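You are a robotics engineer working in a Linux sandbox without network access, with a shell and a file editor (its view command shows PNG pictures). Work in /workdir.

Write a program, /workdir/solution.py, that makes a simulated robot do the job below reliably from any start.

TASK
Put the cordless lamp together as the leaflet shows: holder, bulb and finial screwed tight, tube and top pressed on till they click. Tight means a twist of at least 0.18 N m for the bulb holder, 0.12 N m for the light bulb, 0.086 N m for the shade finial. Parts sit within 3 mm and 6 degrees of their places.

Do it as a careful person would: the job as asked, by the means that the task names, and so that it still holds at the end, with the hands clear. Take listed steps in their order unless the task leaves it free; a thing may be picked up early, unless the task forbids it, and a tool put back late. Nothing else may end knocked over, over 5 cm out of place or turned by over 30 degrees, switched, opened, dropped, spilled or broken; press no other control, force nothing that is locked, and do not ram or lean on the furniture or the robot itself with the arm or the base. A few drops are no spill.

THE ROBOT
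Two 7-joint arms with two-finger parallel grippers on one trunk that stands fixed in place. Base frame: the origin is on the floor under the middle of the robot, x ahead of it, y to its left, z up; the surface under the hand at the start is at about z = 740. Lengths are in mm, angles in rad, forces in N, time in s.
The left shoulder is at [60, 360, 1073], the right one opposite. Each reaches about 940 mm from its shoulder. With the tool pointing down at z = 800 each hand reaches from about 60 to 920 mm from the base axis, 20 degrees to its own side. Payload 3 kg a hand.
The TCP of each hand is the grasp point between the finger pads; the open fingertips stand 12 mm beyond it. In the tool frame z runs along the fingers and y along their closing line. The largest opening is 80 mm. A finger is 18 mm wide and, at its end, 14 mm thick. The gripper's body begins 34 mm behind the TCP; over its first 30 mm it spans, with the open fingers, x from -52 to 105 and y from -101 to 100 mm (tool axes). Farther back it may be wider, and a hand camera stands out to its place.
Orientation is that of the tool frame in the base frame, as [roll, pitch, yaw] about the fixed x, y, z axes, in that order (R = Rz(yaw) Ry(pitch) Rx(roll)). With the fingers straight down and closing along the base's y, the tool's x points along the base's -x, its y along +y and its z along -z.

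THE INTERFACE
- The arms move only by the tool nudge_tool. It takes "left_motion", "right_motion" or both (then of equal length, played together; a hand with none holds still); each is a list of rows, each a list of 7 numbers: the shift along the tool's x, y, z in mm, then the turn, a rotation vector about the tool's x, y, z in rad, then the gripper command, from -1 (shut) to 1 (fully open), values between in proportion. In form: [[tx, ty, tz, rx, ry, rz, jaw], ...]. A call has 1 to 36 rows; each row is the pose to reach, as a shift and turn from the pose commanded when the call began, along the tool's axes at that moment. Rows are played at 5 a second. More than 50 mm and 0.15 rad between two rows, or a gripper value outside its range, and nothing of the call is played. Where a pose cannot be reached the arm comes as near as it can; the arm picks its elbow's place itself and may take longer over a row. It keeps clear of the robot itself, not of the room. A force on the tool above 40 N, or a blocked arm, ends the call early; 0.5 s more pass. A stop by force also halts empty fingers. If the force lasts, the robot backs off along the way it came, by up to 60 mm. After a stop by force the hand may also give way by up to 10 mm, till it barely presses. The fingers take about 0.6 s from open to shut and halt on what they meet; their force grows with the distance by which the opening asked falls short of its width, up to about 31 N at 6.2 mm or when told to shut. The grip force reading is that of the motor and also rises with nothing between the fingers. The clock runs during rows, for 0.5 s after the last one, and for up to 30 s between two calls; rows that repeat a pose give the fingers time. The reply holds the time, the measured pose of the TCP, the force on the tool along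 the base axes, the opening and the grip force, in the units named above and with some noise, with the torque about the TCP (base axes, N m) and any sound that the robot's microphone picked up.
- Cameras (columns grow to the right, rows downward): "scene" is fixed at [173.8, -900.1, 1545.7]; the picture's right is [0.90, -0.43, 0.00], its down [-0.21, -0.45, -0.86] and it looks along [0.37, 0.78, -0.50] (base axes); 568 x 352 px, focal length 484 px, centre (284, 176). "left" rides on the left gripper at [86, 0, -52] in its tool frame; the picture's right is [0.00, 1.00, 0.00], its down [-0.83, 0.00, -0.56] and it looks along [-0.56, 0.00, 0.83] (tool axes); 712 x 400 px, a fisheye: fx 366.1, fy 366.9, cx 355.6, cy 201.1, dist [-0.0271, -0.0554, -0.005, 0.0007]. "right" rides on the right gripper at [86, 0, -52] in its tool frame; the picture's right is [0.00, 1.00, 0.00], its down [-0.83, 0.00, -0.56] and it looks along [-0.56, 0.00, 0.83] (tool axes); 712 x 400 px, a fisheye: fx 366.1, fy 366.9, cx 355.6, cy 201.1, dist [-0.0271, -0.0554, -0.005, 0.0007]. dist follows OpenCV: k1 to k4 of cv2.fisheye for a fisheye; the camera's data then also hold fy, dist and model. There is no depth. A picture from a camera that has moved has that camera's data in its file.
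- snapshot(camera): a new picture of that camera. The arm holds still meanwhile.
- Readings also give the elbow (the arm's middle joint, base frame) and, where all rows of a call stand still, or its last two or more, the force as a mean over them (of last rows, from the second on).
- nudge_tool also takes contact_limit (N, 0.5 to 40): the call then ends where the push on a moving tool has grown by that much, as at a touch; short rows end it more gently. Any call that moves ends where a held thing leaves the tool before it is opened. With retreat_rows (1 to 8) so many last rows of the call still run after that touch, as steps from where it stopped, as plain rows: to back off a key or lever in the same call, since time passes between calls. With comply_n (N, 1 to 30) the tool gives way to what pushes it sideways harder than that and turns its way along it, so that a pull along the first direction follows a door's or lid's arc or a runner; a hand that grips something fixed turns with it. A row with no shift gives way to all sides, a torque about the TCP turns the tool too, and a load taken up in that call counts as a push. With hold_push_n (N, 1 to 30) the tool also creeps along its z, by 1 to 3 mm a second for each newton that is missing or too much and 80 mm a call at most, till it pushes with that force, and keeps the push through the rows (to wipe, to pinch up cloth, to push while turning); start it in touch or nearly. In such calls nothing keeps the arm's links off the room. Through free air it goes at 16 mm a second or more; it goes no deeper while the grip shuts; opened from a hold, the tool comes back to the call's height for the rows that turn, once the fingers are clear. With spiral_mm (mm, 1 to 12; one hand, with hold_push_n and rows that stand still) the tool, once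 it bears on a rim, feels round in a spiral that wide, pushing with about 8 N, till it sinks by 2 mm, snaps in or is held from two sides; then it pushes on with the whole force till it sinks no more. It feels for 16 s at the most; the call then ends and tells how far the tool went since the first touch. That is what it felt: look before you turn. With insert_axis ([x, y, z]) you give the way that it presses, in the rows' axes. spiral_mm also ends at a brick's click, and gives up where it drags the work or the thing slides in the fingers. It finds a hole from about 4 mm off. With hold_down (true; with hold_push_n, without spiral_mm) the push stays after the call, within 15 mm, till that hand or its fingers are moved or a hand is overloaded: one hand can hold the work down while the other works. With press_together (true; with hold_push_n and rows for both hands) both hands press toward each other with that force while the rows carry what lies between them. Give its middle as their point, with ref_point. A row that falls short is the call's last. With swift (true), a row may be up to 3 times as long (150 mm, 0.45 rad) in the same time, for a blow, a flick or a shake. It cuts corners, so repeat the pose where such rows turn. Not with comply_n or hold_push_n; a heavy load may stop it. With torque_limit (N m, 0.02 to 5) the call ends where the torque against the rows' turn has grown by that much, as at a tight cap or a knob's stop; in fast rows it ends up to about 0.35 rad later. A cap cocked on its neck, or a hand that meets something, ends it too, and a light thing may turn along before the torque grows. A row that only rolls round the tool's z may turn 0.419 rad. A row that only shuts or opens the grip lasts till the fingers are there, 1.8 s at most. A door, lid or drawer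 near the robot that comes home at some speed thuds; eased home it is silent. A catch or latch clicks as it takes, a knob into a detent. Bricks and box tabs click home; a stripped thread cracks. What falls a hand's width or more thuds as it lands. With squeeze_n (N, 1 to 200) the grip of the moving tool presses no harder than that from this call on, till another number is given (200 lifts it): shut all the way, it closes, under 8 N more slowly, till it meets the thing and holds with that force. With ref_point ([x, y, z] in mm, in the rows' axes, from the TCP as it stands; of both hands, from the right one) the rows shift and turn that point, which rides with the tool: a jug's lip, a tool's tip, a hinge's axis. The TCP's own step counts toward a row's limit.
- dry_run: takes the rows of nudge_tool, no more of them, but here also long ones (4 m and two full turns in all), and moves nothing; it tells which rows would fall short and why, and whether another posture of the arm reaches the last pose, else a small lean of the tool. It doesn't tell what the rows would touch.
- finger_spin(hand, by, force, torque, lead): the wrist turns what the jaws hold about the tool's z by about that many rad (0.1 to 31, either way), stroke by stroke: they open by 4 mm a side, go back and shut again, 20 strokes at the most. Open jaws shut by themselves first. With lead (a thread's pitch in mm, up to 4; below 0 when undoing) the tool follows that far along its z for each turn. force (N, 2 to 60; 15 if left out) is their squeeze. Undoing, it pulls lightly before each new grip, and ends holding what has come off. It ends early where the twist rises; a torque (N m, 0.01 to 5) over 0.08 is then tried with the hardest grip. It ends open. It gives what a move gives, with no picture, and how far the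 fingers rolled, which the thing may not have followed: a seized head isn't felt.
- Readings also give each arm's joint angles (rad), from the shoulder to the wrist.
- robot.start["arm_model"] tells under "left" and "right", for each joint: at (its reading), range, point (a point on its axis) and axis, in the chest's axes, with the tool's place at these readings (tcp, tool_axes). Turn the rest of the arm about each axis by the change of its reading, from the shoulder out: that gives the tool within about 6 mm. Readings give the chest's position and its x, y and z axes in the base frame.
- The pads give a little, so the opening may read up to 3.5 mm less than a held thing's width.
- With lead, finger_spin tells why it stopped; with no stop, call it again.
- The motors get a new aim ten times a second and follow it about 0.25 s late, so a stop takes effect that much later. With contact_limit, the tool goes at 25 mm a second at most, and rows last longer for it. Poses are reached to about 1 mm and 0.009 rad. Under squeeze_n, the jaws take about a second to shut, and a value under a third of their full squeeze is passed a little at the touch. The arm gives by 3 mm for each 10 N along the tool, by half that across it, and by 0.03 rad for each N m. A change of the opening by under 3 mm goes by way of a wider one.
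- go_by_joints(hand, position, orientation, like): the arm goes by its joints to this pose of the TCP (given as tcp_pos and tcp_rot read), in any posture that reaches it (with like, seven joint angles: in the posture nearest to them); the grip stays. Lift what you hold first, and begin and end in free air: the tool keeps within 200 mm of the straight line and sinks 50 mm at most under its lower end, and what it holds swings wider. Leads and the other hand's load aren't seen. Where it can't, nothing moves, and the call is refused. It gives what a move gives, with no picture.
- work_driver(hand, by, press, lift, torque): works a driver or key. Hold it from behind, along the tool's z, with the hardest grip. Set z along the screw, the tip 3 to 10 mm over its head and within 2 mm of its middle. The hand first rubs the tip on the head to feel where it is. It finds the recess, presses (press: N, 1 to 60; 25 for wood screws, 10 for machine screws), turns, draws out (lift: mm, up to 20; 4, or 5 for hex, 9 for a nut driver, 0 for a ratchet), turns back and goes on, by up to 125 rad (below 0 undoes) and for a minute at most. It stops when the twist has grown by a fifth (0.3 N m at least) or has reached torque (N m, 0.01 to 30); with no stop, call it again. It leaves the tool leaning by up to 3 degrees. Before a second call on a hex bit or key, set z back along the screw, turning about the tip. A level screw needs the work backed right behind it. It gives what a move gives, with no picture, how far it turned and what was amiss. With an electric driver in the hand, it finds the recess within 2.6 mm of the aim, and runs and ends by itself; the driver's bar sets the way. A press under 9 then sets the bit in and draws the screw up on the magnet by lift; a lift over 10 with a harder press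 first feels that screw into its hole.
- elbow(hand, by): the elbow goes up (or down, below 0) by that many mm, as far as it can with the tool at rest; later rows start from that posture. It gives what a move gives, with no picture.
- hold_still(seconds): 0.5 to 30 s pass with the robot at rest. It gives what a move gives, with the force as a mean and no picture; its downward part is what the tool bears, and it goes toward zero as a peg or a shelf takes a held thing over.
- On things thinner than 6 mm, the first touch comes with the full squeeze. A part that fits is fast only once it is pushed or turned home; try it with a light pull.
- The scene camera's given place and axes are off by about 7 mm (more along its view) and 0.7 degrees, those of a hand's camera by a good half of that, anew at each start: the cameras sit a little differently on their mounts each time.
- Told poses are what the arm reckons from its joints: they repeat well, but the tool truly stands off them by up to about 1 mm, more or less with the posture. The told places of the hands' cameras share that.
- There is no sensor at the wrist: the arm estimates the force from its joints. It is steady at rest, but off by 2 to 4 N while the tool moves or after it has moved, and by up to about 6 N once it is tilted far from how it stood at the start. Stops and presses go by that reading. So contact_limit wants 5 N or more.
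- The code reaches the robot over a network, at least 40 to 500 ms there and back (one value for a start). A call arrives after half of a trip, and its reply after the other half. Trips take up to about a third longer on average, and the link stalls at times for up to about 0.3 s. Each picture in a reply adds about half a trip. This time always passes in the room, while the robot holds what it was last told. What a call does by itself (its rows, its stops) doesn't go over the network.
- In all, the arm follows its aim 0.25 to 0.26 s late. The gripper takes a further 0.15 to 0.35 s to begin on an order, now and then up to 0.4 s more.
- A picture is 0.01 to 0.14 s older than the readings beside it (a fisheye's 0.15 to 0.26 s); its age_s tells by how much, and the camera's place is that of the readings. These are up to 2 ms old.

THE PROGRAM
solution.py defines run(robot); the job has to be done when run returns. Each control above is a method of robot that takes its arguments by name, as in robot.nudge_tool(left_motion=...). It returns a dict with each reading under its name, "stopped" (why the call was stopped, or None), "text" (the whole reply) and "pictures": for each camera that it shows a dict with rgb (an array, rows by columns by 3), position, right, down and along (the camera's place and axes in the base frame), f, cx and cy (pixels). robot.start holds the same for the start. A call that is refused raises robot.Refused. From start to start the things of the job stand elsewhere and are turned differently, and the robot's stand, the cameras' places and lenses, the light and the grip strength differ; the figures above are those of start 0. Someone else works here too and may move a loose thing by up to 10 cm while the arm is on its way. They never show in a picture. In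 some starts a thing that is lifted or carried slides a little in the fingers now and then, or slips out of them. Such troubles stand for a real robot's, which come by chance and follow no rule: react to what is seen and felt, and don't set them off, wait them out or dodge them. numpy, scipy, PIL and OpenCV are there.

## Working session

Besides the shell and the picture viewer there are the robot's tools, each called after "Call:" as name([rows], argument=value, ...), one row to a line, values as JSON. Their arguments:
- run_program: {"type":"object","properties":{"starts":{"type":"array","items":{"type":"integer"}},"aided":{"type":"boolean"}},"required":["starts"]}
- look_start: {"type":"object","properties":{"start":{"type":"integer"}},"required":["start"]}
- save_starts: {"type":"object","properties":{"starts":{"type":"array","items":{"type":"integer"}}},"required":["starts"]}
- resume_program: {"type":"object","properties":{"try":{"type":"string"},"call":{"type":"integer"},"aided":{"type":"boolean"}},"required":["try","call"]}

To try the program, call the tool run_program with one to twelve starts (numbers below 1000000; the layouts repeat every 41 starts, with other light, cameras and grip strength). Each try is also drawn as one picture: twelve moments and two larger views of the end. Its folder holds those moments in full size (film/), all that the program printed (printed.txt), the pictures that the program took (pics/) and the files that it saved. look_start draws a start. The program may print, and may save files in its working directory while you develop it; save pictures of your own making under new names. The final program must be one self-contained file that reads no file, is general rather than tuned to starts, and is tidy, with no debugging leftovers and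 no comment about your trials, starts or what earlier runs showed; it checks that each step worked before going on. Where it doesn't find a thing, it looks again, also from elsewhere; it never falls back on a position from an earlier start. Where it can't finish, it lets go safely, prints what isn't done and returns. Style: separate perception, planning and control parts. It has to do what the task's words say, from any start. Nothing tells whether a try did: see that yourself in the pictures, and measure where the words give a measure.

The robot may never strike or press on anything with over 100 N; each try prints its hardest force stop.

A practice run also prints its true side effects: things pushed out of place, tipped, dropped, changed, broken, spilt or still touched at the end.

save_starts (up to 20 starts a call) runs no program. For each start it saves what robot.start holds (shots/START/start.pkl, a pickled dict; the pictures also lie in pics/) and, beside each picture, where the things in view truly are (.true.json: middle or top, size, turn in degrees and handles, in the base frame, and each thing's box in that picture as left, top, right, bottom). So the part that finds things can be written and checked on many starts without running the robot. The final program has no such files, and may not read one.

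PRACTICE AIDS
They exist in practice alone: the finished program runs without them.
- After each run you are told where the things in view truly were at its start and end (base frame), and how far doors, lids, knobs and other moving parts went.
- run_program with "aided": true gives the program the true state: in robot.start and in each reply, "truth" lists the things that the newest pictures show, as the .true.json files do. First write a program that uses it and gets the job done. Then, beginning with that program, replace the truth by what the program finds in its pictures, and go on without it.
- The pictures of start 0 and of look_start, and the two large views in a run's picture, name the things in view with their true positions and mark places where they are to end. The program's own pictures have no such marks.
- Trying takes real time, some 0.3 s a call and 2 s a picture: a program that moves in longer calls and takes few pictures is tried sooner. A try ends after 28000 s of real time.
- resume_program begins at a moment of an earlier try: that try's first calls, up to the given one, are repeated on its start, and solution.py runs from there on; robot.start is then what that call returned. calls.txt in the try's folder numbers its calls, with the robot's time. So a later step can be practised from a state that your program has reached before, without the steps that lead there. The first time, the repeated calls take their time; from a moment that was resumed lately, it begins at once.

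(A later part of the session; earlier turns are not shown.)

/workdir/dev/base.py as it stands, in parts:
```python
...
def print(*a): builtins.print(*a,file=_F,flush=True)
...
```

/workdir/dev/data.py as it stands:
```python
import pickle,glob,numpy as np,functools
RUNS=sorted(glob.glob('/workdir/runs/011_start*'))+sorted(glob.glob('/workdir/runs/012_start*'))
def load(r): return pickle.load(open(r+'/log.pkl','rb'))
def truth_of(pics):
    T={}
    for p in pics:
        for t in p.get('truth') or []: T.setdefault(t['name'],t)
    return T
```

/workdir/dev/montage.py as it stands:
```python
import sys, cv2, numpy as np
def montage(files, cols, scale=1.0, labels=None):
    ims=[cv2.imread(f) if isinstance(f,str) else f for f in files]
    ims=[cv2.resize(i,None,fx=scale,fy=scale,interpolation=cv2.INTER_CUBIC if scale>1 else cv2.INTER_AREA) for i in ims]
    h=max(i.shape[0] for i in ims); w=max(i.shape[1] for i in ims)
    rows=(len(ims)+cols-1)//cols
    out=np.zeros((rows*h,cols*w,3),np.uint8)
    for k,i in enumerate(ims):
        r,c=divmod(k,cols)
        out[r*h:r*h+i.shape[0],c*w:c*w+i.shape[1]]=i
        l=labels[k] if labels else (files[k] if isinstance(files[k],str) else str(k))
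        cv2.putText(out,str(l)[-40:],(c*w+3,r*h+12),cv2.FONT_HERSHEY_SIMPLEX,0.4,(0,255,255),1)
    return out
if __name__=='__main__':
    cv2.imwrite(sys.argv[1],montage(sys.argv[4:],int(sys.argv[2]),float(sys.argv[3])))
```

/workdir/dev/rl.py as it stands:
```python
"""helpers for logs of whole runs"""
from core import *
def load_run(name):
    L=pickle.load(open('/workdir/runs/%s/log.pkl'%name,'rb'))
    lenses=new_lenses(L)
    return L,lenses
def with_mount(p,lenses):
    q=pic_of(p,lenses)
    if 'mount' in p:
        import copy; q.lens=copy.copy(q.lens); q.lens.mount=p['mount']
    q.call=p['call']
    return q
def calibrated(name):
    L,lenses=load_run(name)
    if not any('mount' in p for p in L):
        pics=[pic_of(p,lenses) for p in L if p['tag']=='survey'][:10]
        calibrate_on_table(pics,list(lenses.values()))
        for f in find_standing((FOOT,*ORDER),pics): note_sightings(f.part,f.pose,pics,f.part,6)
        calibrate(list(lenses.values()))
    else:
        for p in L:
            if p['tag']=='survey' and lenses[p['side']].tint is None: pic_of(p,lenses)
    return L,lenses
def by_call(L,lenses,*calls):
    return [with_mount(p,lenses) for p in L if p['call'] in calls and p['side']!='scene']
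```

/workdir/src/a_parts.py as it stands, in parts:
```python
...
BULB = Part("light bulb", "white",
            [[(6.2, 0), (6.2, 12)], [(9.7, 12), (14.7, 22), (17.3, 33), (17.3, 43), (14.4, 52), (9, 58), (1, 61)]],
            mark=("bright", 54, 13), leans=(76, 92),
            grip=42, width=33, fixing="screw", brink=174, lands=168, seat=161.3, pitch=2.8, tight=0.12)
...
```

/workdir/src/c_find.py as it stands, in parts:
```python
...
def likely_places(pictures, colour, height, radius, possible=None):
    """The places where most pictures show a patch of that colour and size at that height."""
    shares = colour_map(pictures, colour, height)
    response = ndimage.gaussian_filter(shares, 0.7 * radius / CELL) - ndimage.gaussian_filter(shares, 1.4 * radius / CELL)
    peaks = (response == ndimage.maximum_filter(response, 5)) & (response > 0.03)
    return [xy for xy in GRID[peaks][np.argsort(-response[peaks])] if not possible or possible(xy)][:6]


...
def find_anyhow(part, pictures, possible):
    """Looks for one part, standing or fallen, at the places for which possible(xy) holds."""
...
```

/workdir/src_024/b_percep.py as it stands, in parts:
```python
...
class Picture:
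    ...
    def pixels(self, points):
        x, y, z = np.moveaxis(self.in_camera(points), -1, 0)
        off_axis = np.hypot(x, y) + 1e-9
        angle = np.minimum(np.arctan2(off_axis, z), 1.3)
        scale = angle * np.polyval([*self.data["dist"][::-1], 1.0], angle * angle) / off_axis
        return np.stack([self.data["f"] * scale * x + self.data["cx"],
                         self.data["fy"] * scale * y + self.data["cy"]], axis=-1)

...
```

```bash
cd /workdir && python3 dev/brief.py 025 | cut -c1-200 | awk '!s[$0]++' | head -90; grep -h "CAUGHT\|LET SLIP\|height_on_lamp" runs/025_start1[34]/out.txt | cut -c1-150
```

```text
== 025_start6
    disc(l c0.0)
   !! #63 ! install Slipped let slip
    vase(l c0.0) ring(l c0.2)
   !! #116 ! install Slipped let slip
    bead(l c0.2) dish(l c0.3)
   !! #165 ! install Slipped let slip
    holder(l c0.1) bulb(r c0.2) [search#236]
   !! #320 ! install Slipped let slip
    [search#327]
   !! #394 ! install Setback the light bulb is not on the lamp
    [search#401]
   !! #468 ! install Setback the light bulb is not on the lamp
    [search#475]
   !! #542 ! install Setback the light bulb is not on the lamp
    [search#549]
   !! #616 ! install Setback the light bulb is not on the lamp
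    [search#623]
   !! #690 ! install Setback the light bulb is not on the lamp
    [search#697]
   !! #764 ! install Setback the light bulb is not on the lamp
    [search#771]
   !! #838 ! install Setback the light bulb is not on the lamp
    [search#845]
   !! #926 ! install Setback the light bulb is not on the lamp
    [search#933]
   !! #1000 ! install Setback the light bulb is not on the lamp
    [search#1007]
   !! #1074 ! install Setback the light bulb is not on the lamp
    [search#1081]
   !! #1148 ! install Setback the light bulb is not on the lamp
    [search#1155]
   !! #1230 ! install Setback the light bulb is not on the lamp
    [search#1237]
   !! #1304 ! install Setback the light bulb is not on the lamp
    | end 2472.2 s elbow y 393 j3 0.66 swings 184
== 025_start13
    disc(l c0.8) vase(l c0.0)
   !! #87 ! install Slipped let slip
    ring(l c0.8 t-8) [spiral#108] bead(r c0.0)
   !! #146 ! install Slipped let slip
    dish(l c0.0) holder(l c0.0)
   !! #195 ! install Slipped let slip
    [again#199]
   !! #211 ! install Setback the bulb holder does not sit fast in its place
    bulb(r c0.1) tube(r c0.4)
   !! #283 ! install Slipped let slip
    [again#290]
   !! #302 ! install Setback the opal tube does not sit fast in its place
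    top(r c0.8) shade(r c0.0)
   !! #361 ! install Slipped let slip
    finial(l c0.0) | end 980.7 s elbow y 375 j3 0.61 swings 21
== 025_start14
    disc(l c0.4)
   !! #61 ! install Slipped let slip
    vase(l c0.0) ring(l c0.3)
   !! #111 ! install Slipped let slip
    bead(l c0.0) dish(l c1.0)
   !! #162 ! install Slipped let slip
    holder(l c0.2) bulb(l c0.3)
   !! #225 ! install Slipped let slip
    [again#229]
   !! #240 ! install Setback the light bulb does not sit fast in its place
    tube(l c0.0) top(l c0.1)
   !! #292 ! install Slipped let slip
    [again#296]
   !! #306 ! install Setback the studded top does not sit fast in its place
    shade(r c1.5 t-16) finial(l c0.0)
   !! #370 ! install Slipped let slip
    [again#374]
   !! #388 ! install Setback the shade finial does not sit fast in its place
    | end 989.8 s elbow y 408 j3 0.64 swings 15
== 025_start15
    disc(l c0.2) vase(l c0.1)
   !! #86 ! install Slipped let slip
    ring(l c0.1) bead(l c0.2)
   !! #139 ! install Slipped let slip
    dish(l c0.6) holder(l c0.0) [search#187]
   !! #276 REFUSED go_by_joints it found no way there; nothing moved
    [reach#277]
   !! #277 ! install Setback the right arm did not get through
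    [search#284]
   !! #353 REFUSED go_by_joints it found no way there; nothing moved
    [reach#354]
   !! #354 ! install Setback the right arm did not get through
    [search#361] [FORCE#402]
   !! #402 ! install Setback the left arm did not get through
    [search#406]
   !! #475 REFUSED go_by_joints it found no way there; nothing moved
    [reach#476]
 103.9 #63      = height_on_lamp seat disc [678.  -50.2] [2] -> 22.84 TRUTH [677.0, -51.0] z[762.0, 775.0] tilt0
 123.5 #78        LET SLIP pear vase
 137.2 #87        = height_on_lamp pear vase [677.3 -50.7] [2] -> 34.28 TRUTH [678.0, -49.0] z[775.0, 833.0] tilt0
 145.7 #91      = height_on_lamp pear vase [677.7 -50.2] [2] -> 34.53 TRUTH [678.0, -49.0] z[775.0, 833.0] tilt0
 184.9 #115      = height_on_lamp spacer ring [677.6 -50.1] [2] -> 92.84 TRUTH [679.0, -51.0] z[833.0, 844.0] tilt0
 216.1 #137        LET SLIP round bead
 230.0 #146        = height_on_lamp round bead [676.9 -50.9] [2] -> 103.60 TRUTH [678.0, -51.0] z[844.0, 878.0] tilt0
 242.9 #153      = height_on_lamp round bead [677.5 -50.7] [2] -> 104.32 TRUTH [678.0, -51.0] z[844.0, 878.0] tilt0
 276.1 #175      = height_on_lamp gallery dish [677.5 -50.1] [2] -> 138.77 TRUTH [678.0, -50.0] z[878.0, 892.0] tilt0
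 290.4 #186        LET SLIP bulb holder
 303.7 #195        = height_on_lamp bulb holder [678.1 -50.2] [2] -> 146.67 TRUTH [678.0, -50.0] z[886.0, 918.0] tilt0
 312.3 #199      = height_on_lamp bulb holder [678.1 -50.6] [2] -> 146.57 TRUTH [678.0, -50.0] z[886.0, 918.0] tilt0
 428.6 #217      = height_on_lamp bulb holder [677.8 -50.5] [2] -> 142.36 TRUTH [678.0, -50.0] z[882.0, 914.0] tilt0
 473.5 #247        CAUGHT? light bulb False
 481.4 #251        CAUGHT after push? light bulb False
 588.7 #263      = height_on_lamp light bulb [676.7 -51.1] [2] -> 160.65 TRUTH [678.0, -50.0] z[901.0, 962.0] tilt0
 602.6 #274        LET SLIP opal tube
 616.3 #283        = height_on_lamp opal tube [677.1 -51.1] [2] -> 142.35 TRUTH [678.0, -51.0] z[883.0, 973.0] tilt0
 629.5 #290      = height_on_lamp opal tube [677.2 -51.2] [2] -> 142.53 TRUTH [678.0, -51.0] z[883.0, 973.0] tilt0
 645.3 #299        CAUGHT after click? True True
 656.2 #306      = height_on_lamp opal tube [677.7 -51. ] [2] -> 141.64 TRUTH [678.0, -51.0] z[882.0, 972.0] tilt0
 691.2 #330          CAUGHT after click? True True
 705.1 #339      = height_on_lamp studded top [677.7 -50.8] [2] -> 224.81 TRUTH [678.0, -51.0] z[965.0, 1009.0] tilt0
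 721.8 #352        LET SLIP lamp shade
 735.6 #361        = height_on_lamp lamp shade [677.  -51.5] [2] -> 151.82 TRUTH [679.0, -51.0] z[892.0, 1000.0] tilt0
 748.8 #368      = height_on_lamp lamp shade [678.3 -51.3] [2] -> 152.16 TRUTH [679.0, -51.0] z[892.0, 1000.0] tilt0
 779.0 #388        CAUGHT? shade finial False
 786.7 #392        CAUGHT after push? shade finial False
 973.4 #404      = height_on_lamp shade finial [678.5 -50.7] [2] -> 260.37 TRUTH [678.0, -51.0] z[1000.0, 1028.0] tilt0
  85.8 #52        LET SLIP seat disc
 100.4 #61        = height_on_lamp seat disc [678.3 149.2] [2] -> 22.24 TRUTH [678.0, 150.0] z[762.0, 775.0] tilt0
 109.3 #65      = height_on_lamp seat disc [678.3 149.3] [2] -> 22.34 TRUTH [678.0, 150.0] z[762.0, 775.0] tilt0
 153.8 #90      = height_on_lamp pear vase [678.2 149.2] [2] -> 34.05 TRUTH [678.0, 149.0] z[775.0, 833.0] tilt0
 169.9 #102        LET SLIP spacer ring
 184.3 #111        = height_on_lamp spacer ring [678.2 149.2] [2] -> 91.82 TRUTH [679.0, 150.0] z[833.0, 844.0] tilt0
 193.2 #115      = height_on_lamp spacer ring [678.1 149.3] [2] -> 91.69 TRUTH [679.0, 150.0] z[833.0, 844.0] tilt0
 234.7 #139      = height_on_lamp round bead [678.2 149.2] [2] -> 103.81 TRUTH [678.0, 149.0] z[844.0, 878.0] tilt0
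 254.6 #153        LET SLIP gallery dish
 269.0 #162        = height_on_lamp gallery dish [678.3 149.1] [2] -> 138.07 TRUTH [678.0, 150.0] z[878.0, 892.0] tilt0
 278.1 #166      = height_on_lamp gallery dish [678.3 149.4] [2] -> 138.25 TRUTH [678.0, 150.0] z[878.0, 892.0] tilt0
 308.6 #185        CAUGHT? bulb holder False
 317.2 #189        CAUGHT after push? bulb holder False
 419.6 #201      = height_on_lamp bulb holder [678.4 149.4] [2] -> 141.46 TRUTH [678.0, 149.0] z[882.0, 914.0] tilt0
 440.6 #216        LET SLIP light bulb
 455.3 #225        = height_on_lamp light bulb [678.3 149. ] [2] -> 167.73 TRUTH [678.0, 149.0] z[908.0, 969.0] tilt0
 464.4 #229      = height_on_lamp light bulb [678.3 149. ] [2] -> 167.74 TRUTH [678.0, 149.0] z[908.0, 969.0] tilt0
 566.8 #246      = height_on_lamp light bulb [678.4 149. ] [2] -> 161.10 TRUTH [678.0, 149.0] z[901.0, 962.0] tilt0
 599.4 #265          CAUGHT after click? True True
 611.0 #272      = height_on_lamp opal tube [678.3 148.9] [2] -> 141.34 TRUTH [678.0, 150.0] z[882.0, 972.0] tilt0
 628.1 #283        LET SLIP studded top
 642.8 #292        = height_on_lamp studded top [678.5 148.8] [2] -> 226.54 TRUTH [678.0, 150.0] z[966.0, 1010.0] tilt0
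 652.0 #296      = height_on_lamp studded top [678.6 148.7] [2] -> 226.43 TRUTH [678.0, 150.0] z[966.0, 1010.0] tilt0
 665.8 #303        CAUGHT after click? True True
 677.7 #310      = height_on_lamp studded top [678.5 148.8] [2] -> 225.41 TRUTH [678.0, 150.0] z[965.0, 1009.0] tilt0
 737.4 #343      = height_on_lamp lamp shade [679.2 148.8] [2] -> 151.86 TRUTH [679.0, 149.0] z[892.0, 1000.0] tilt0
 769.9 #361        LET SLIP shade finial
 784.8 #370        = height_on_lamp shade finial [678.9 148.5] [2] -> 266.19 TRUTH [678.0, 150.0] z[1006.0, 1034.0] tilt0
 793.9 #374      = height_on_lamp shade finial [678.9 148.6] [2] -> 266.19 TRUTH [678.0, 150.0] z[1006.0, 1034.0] tilt0
 982.8 #392      = height_on_lamp shade finial [679.  148.4] [2] -> 259.90 TRUTH [678.0, 149.0] z[1000.0, 1028.0] tilt0
```

```bash
cd /workdir && grep "find_anyhow\|height_on" runs/025_start6/out.txt | sed -n '8,36p' | cut -c1-220; echo; grep "find_anyhow\|height_on\|REFUSED\|passed its\|REACH\|out of reach" runs/025_start15/out.txt | sed -n '8,40p' | cut -c1-260
```

```text
 292.6 #169      = height_on_lamp gallery dish [678.2  50. ] [2] -> 137.98 TRUTH [678.0, 50.0] z[878.0, 892.0] tilt0
 442.8 #205      = height_on_lamp bulb holder [678.3  50.1] [2] -> 140.84 TRUTH [678.0, 50.0] z[882.0, 914.0] tilt0
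 492.9 #236        = height_on_lamp light bulb [677.  50.] [2] -> None TRUTH [795.0, -141.0] z[732.0, 781.0] tilt82
 509.1 #245        = find_anyhow light bulb [3] -> None TRUTH [795.0, -141.0] z[732.0, 781.0] tilt82
 560.2 #274        = find_anyhow light bulb [10] -> light bulb <[ 818.7 -575.8  758.8] lean 92 head -75> 0.34 TRUTH [795.0, -141.0] z[732.0, 781.0] tilt82
 577.5 #282        = find_anyhow light bulb [3] -> None TRUTH [795.0, -141.0] z[732.0, 781.0] tilt82
 577.5 #282        = find_anyhow light bulb [10] -> None TRUTH [795.0, -141.0] z[732.0, 781.0] tilt82
 650.0 #320        = find_anyhow light bulb [10] -> None TRUTH [795.0, -141.0] z[732.0, 781.0] tilt82
 668.8 #327      = height_on_lamp light bulb [677.   49.8] [2] -> None TRUTH [795.0, -141.0] z[732.0, 781.0] tilt82
 716.3 #356      = find_anyhow light bulb [10] -> None TRUTH [795.0, -141.0] z[732.0, 781.0] tilt82
 784.1 #394      = find_anyhow light bulb [10] -> None TRUTH [795.0, -141.0] z[732.0, 781.0] tilt82
 802.9 #401      = height_on_lamp light bulb [678.1  49.8] [2] -> None TRUTH [795.0, -141.0] z[732.0, 781.0] tilt82
 850.2 #430      = find_anyhow light bulb [10] -> None TRUTH [795.0, -141.0] z[732.0, 781.0] tilt82
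 918.0 #468      = find_anyhow light bulb [10] -> None TRUTH [795.0, -141.0] z[732.0, 781.0] tilt82
 936.8 #475      = height_on_lamp light bulb [678.   49.9] [2] -> None TRUTH [795.0, -141.0] z[732.0, 781.0] tilt82
 984.3 #504      = find_anyhow light bulb [10] -> None TRUTH [795.0, -141.0] z[732.0, 781.0] tilt82
1051.7 #542      = find_anyhow light bulb [10] -> None TRUTH [795.0, -141.0] z[732.0, 781.0] tilt82
1070.2 #549      = height_on_lamp light bulb [678.   49.8] [2] -> None TRUTH [795.0, -141.0] z[732.0, 781.0] tilt82
1117.9 #578      = find_anyhow light bulb [10] -> None TRUTH [795.0, -141.0] z[732.0, 781.0] tilt82
1186.8 #616      = find_anyhow light bulb [10] -> None TRUTH [795.0, -141.0] z[732.0, 781.0] tilt82
1205.7 #623      = height_on_lamp light bulb [678.   49.8] [2] -> None TRUTH [795.0, -141.0] z[732.0, 781.0] tilt82
1253.0 #652      = find_anyhow light bulb [10] -> None TRUTH [795.0, -141.0] z[732.0, 781.0] tilt82
1320.8 #690      = find_anyhow light bulb [10] -> None TRUTH [795.0, -141.0] z[732.0, 781.0] tilt82
1339.8 #697      = height_on_lamp light bulb [678.   49.9] [2] -> None TRUTH [795.0, -141.0] z[732.0, 781.0] tilt82
1387.1 #726      = find_anyhow light bulb [10] -> None TRUTH [795.0, -141.0] z[732.0, 781.0] tilt82
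1454.6 #764      = find_anyhow light bulb [10] -> None TRUTH [795.0, -141.0] z[732.0, 781.0] tilt82
1473.3 #771      = height_on_lamp light bulb [678.1  49.8] [2] -> None TRUTH [795.0, -141.0] z[732.0, 781.0] tilt82
1520.6 #800      = find_anyhow light bulb [10] -> None TRUTH [795.0, -141.0] z[732.0, 781.0] tilt82
1588.4 #838      = find_anyhow light bulb [10] -> None TRUTH [795.0, -141.0] z[732.0, 781.0] tilt82

 292.4 #187        = height_on_lamp bulb holder [678.5  50.4] [2] -> None TRUTH [689.0, 63.0] z[878.0, 925.0] tilt57
 302.5 #193        = find_anyhow bulb holder [3] -> None TRUTH [689.0, 63.0] z[878.0, 925.0] tilt57
 346.8 #222        = find_anyhow bulb holder [10] -> bulb holder <[ 758.6 -673.   754.3] lean 92 head 87> 0.35 TRUTH [689.0, 63.0] z[878.0, 925.0] tilt57
 360.2 #230        = find_anyhow bulb holder [3] -> None TRUTH [689.0, 63.0] z[878.0, 925.0] tilt57
 360.2 #230        = find_anyhow bulb holder [10] -> bulb holder <[ 840.1 -766.6  756.8] lean 96 head 41> 0.65 TRUTH [689.0, 63.0] z[878.0, 925.0] tilt57
 371.7 #236        = find_anyhow bulb holder [3] -> None TRUTH [689.0, 63.0] z[878.0, 925.0] tilt57
 371.7 #236        = find_anyhow bulb holder [10] -> None TRUTH [689.0, 63.0] z[878.0, 925.0] tilt57
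 433.7 #274        = find_anyhow bulb holder [10] -> bulb holder <[ 194.  -348.6  740. ] lean 0 head 0> 0.38 TRUTH [689.0, 63.0] z[878.0, 925.0] tilt57
 436.0 #276        REFUSED go_by_joints it found no way there; nothing moved
 439.1 #277        . r 14  [ 217.8 -264.4 1052.8] F [-0.5, 1.8, -0.7] w 80.2 0.1 j0.90,-1.42,-0.30 e-610  ["right hand out of reach, approached as far as the arm can: row 9 (row 9: the arm would meet the robot's body; short by 36.0 mm and 0.0 rad)"]
 452.8 #284      = height_on_lamp bulb holder [678.5  50.3] [2] -> None TRUTH [689.0, 63.0] z[878.0, 925.0] tilt57
 496.1 #313      = find_anyhow bulb holder [10] -> None TRUTH [689.0, 63.0] z[878.0, 925.0] tilt57
 555.7 #351      = find_anyhow bulb holder [10] -> bulb holder <[ 194. -350.  740.] lean 0 head 0> 0.40 TRUTH [689.0, 63.0] z[878.0, 925.0] tilt57
 558.0 #353      REFUSED go_by_joints it found no way there; nothing moved
 561.2 #354      . r 14  [ 213.6 -267.4 1053.1] F [0.0, 1.7, -1.1] w 80.2 0.1 j0.96,-1.47,-0.34 e-626  ["right hand out of reach, approached as far as the arm can: row 9 (row 9: the arm would meet the robot's body; short by 30.0 mm and 0.0 rad)"]
 574.9 #361      = height_on_lamp bulb holder [678.8  50.2] [2] -> None TRUTH [689.0, 63.0] z[878.0, 925.0] tilt57
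 618.3 #390      = find_anyhow bulb holder [10] -> bulb holder <[ 953.  -674.8  753.7] lean 90 head 153> 0.35 TRUTH [689.0, 63.0] z[878.0, 925.0] tilt57
 632.1 #398      = find_anyhow bulb holder [3] -> None TRUTH [689.0, 63.0] z[878.0, 925.0] tilt57
 632.1 #398      = find_anyhow bulb holder [10] -> bulb holder <[1050.7  627.6  753.8] lean 90 head 137> 0.33 TRUTH [689.0, 63.0] z[878.0, 925.0] tilt57
 644.0 #402      . l 15  [746.3 555.6 959.8] F [0.0, -5.7, 1.8] w 79.4 0.1 j-0.13,0.62,-0.18 e407 STOP:stopped in row 13 (left hand): the force on the tool passed its limit  
 651.8 #406      = height_on_lamp bulb holder [678.7  50.2] [2] -> None TRUTH [689.0, 63.0] z[878.0, 925.0] tilt57
 695.5 #435      = find_anyhow bulb holder [10] -> None TRUTH [689.0, 63.0] z[878.0, 925.0] tilt57
 754.9 #473      = find_anyhow bulb holder [10] -> bulb holder <[ 192.8 -342.9  740. ] lean 0 head 0> 0.34 TRUTH [689.0, 63.0] z[878.0, 925.0] tilt57
 757.0 #475      REFUSED go_by_joints it found no way there; nothing moved
 760.1 #476      . r 14  [ 211.1 -264.6 1054.9] F [0.4, 0.1, -3.6] w 80.2 0.2 j0.93,-1.46,-0.30 e-620  ["right hand out of reach, approached as far as the arm can: row 9 (row 9: the arm would meet the robot's body; short by 31.0 mm and 0.0 rad)"]
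 773.7 #483      = height_on_lamp bulb holder [678.5  49.9] [2] -> None TRUTH [689.0, 63.0] z[878.0, 925.0] tilt57
 817.0 #512      = find_anyhow bulb holder [10] -> None TRUTH [689.0, 63.0] z[878.0, 925.0] tilt57
 876.8 #550      = find_anyhow bulb holder [10] -> bulb holder <[ 194.5 -341.4  740. ] lean 0 head 0> 0.35 TRUTH [689.0, 63.0] z[878.0, 925.0] tilt57
 879.3 #552      REFUSED go_by_joints it found no way there; nothing moved
 882.4 #553      . r 14  [ 216.3 -261.3 1050.1] F [0.9, 0.6, -1.8] w 80.2 0.1 j1.02,-1.46,-0.38 e-636  ["right hand out of reach, approached as far as the arm can: row 9 (row 9: the arm would meet the robot's body; short by 36.0 mm and 0.017 rad)"]
 896.2 #560      = height_on_lamp bulb holder [678.6  50.4] [2] -> None TRUTH [689.0, 63.0] z[878.0, 925.0] tilt57
 939.7 #589      = find_anyhow bulb holder [10] -> bulb holder <[ 954.9 -671.4  753.5] lean 89 head 157> 0.34 TRUTH [689.0, 63.0] z[878.0, 925.0] tilt57
 953.3 #597      = find_anyhow bulb holder [3] -> bulb holder <[ 759.4 -625.5  754.3] lean 91 head -90> 0.33 TRUTH [689.0, 63.0] z[878.0, 925.0] tilt57
```

View /workdir/runs/025_start6/film.png

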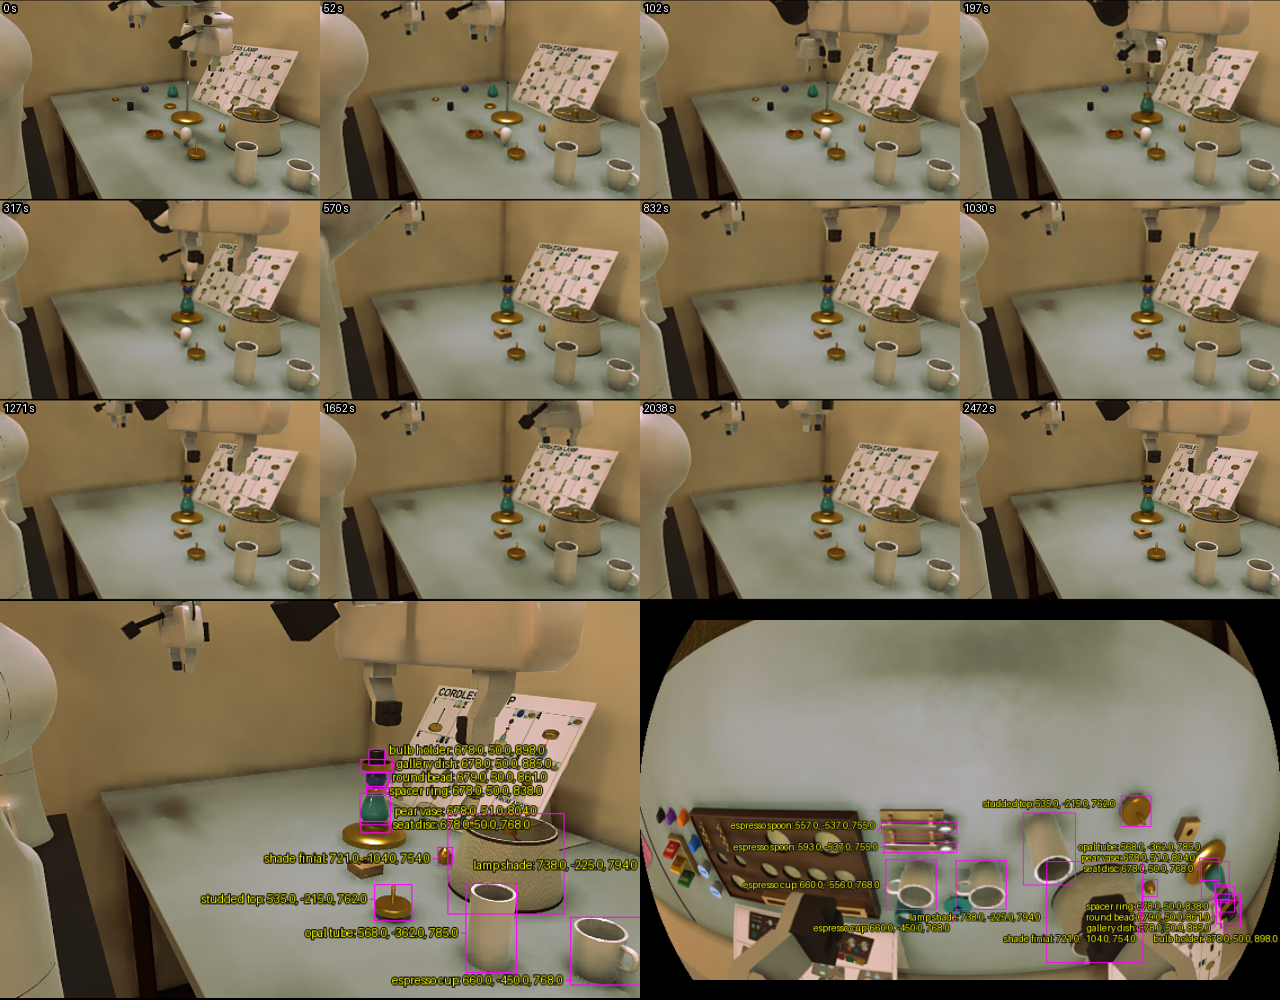

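View /workdir/runs/025_start15/film.png

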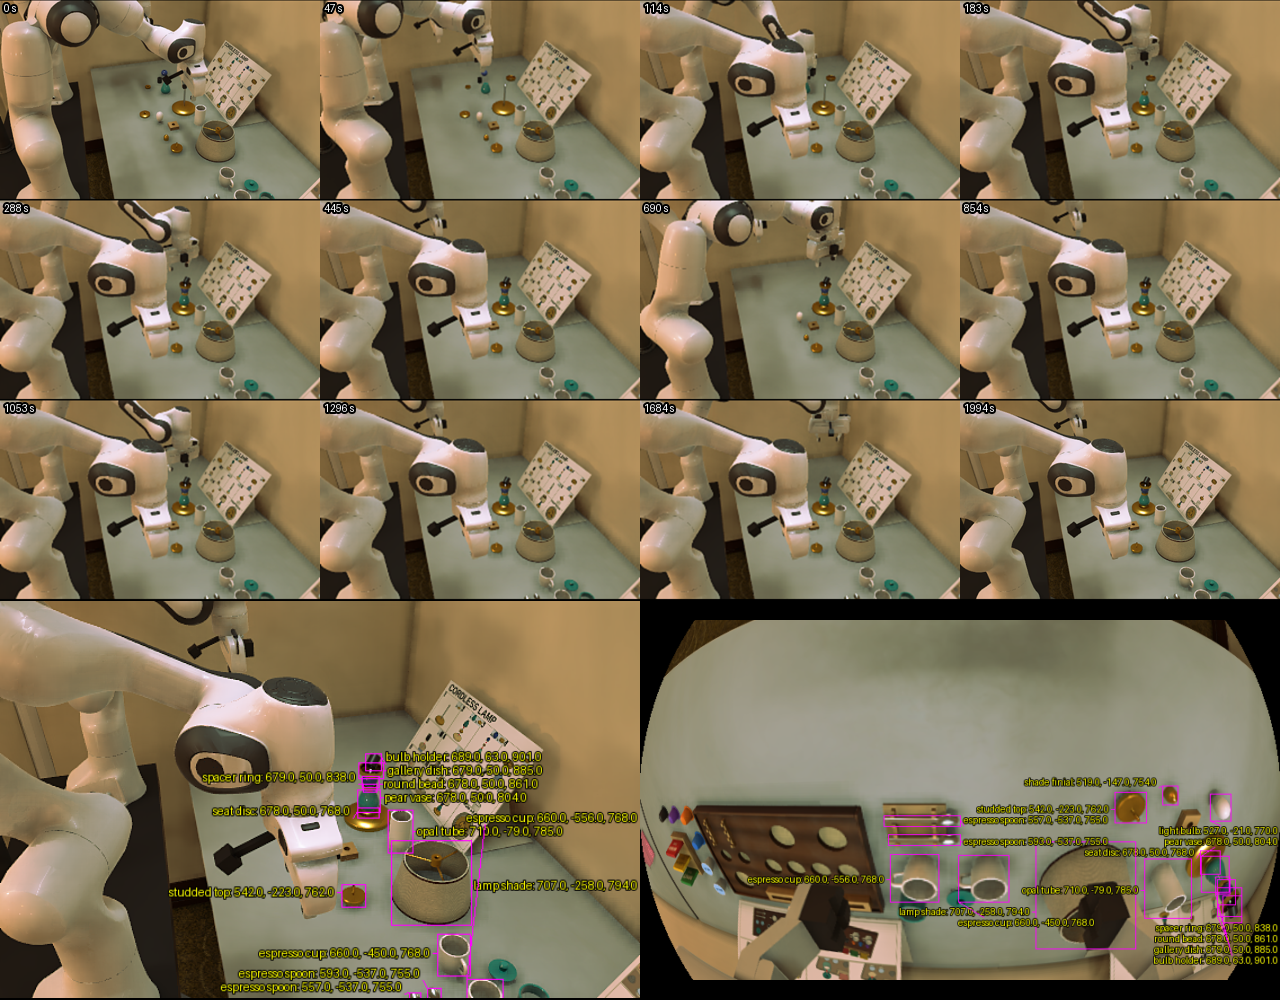

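```bash
cd /workdir/dev && cat core.py | head -40; cat > t40.py <<'E'
from rl import *
L,lenses=calibrated('025_start6')
xy=np.array([795,-141.])
P=[with_mount(p,lenses) for p in L if 236<p['call']<=320 and p['side']!='scene']
tiles=[]
for q in P:
    px=q.pixels(np.array([[795,-141,756.]]))[0]
    if 0<px[0]<712 and 0<px[1]<400:
        im=np.pad(q.data['rgb'],((60,60),(60,60),(0,0)))[int(px[1]):int(px[1])+120,int(px[0]):int(px[0])+120].copy()
        im=cv2.resize(im,None,fx=1.6,fy=1.6); cv2.putText(im,str(q.call),(2,14),0,.5,(255,255,0)); tiles.append(im)
while len(tiles)%6: tiles.append(tiles[0]*0)
cv2.imwrite('/workdir/view/t40.png',np.vstack([np.hstack(tiles[i:i+6]) for i in range(0,len(tiles),6)])[...,::-1])
for a,b in((245,274),(282,320)):
    pics=[q for q in P if a<q.call<=b]
    f=find_anyhow(BULB,pics,lambda p:np.linalg.norm(p-xy)<40); print(len(pics),f and (f.xy,f.score,f.views))
    for c in('white','bright'): print(c,[p.round() for p in likely_places(pics,c,17,20)])
E
python3 t40.py
```

```text
import sys,glob
sys.path.insert(0,'/workdir/dev')
from data import *
from montage import montage
for _f in sorted(glob.glob('/workdir/src/[a-z]_*.py')): exec(compile(open(_f).read(),_f,'exec'))
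np.set_printoptions(precision=2,suppress=True,linewidth=170)
PARTS={p.name:p for p in (FOOT,)+ORDER}
def pic_of(p,lenses):
    s=p['state'];h=p['side']
    q=Picture(p,lenses[h],s[h+'_gripper_width'])
    q.tag=p['tag'];q.side=h;q.truth={t['name']:t for t in p.get('truth') or []}
    return q
def overlay(tr,size=360,gamma=0.75,traces=None):
    pic=tr.picture; lo,hi=tr.pixels.min(0),tr.pixels.max(0); c=(lo+hi)/2; half=max(hi-lo)/2*1.15+6; k=size/(2*half)
    M=np.array([[k,0,size/2-k*c[0]],[0,k,size/2-k*c[1]]])
    im=cv2.warpAffine((255*(pic.data['rgb'][...,::-1]/255.)**gamma).astype('u1'),M,(size,size),flags=cv2.INTER_CUBIC)
    for t in traces or [tr]:
        for p,o in zip(t.pixels,t.outer):
            cv2.circle(im,tuple(np.rint((M[:,:2]@p+M[:,2])*8).astype(int)),8,(255,0,255) if o else (255,255,0),-1,cv2.LINE_AA,3)
    return im
def on_table(xy): return lambda v: standing(np.array(xy[:2])+v)
def new_lenses(L):
    return {p['side']:Lens(p,np.array(p['state'][p['side']+'_tcp_pos']),Rotation.from_euler('xyz',p['state'][p['side']+'_tcp_rot']).as_matrix()) for p in L if p['tag']=='start' and p['side']!='scene'}
def lenses_for(r,L):
    M=pickle.load(open('/workdir/dev/mounts.pkl','rb'))[r]; out=new_lenses(L)
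    for s in SIDES: out[s].mount,out[s].tint=M[s]
    return out
10 (array([ 789.  , -140.33]), 0.3705806810601893, 4)
white [array([ 828., -604.]), array([852., -56.]), array([ 704., -620.]), array([ 200., -360.]), array([1004.,  588.]), array([ 852., -140.])]
bright [array([ 840., -648.]), array([ 896., -700.]), array([864.,  36.]), array([864., -48.]), array([ 796., -144.]), array([868., 164.])]
10 (array([ 789.01, -140.38]), 0.4454131524161021, 4)
white [array([ 828., -612.]), array([856., 244.]), array([852., -52.]), array([ 552., -632.]), array([852.,  40.]), array([ 712., -628.])]
bright [array([ 836., -644.]), array([1116., -760.]), array([860., -44.]), array([864.,  36.]), array([1112.,  348.]), array([ 792., -144.])]
```

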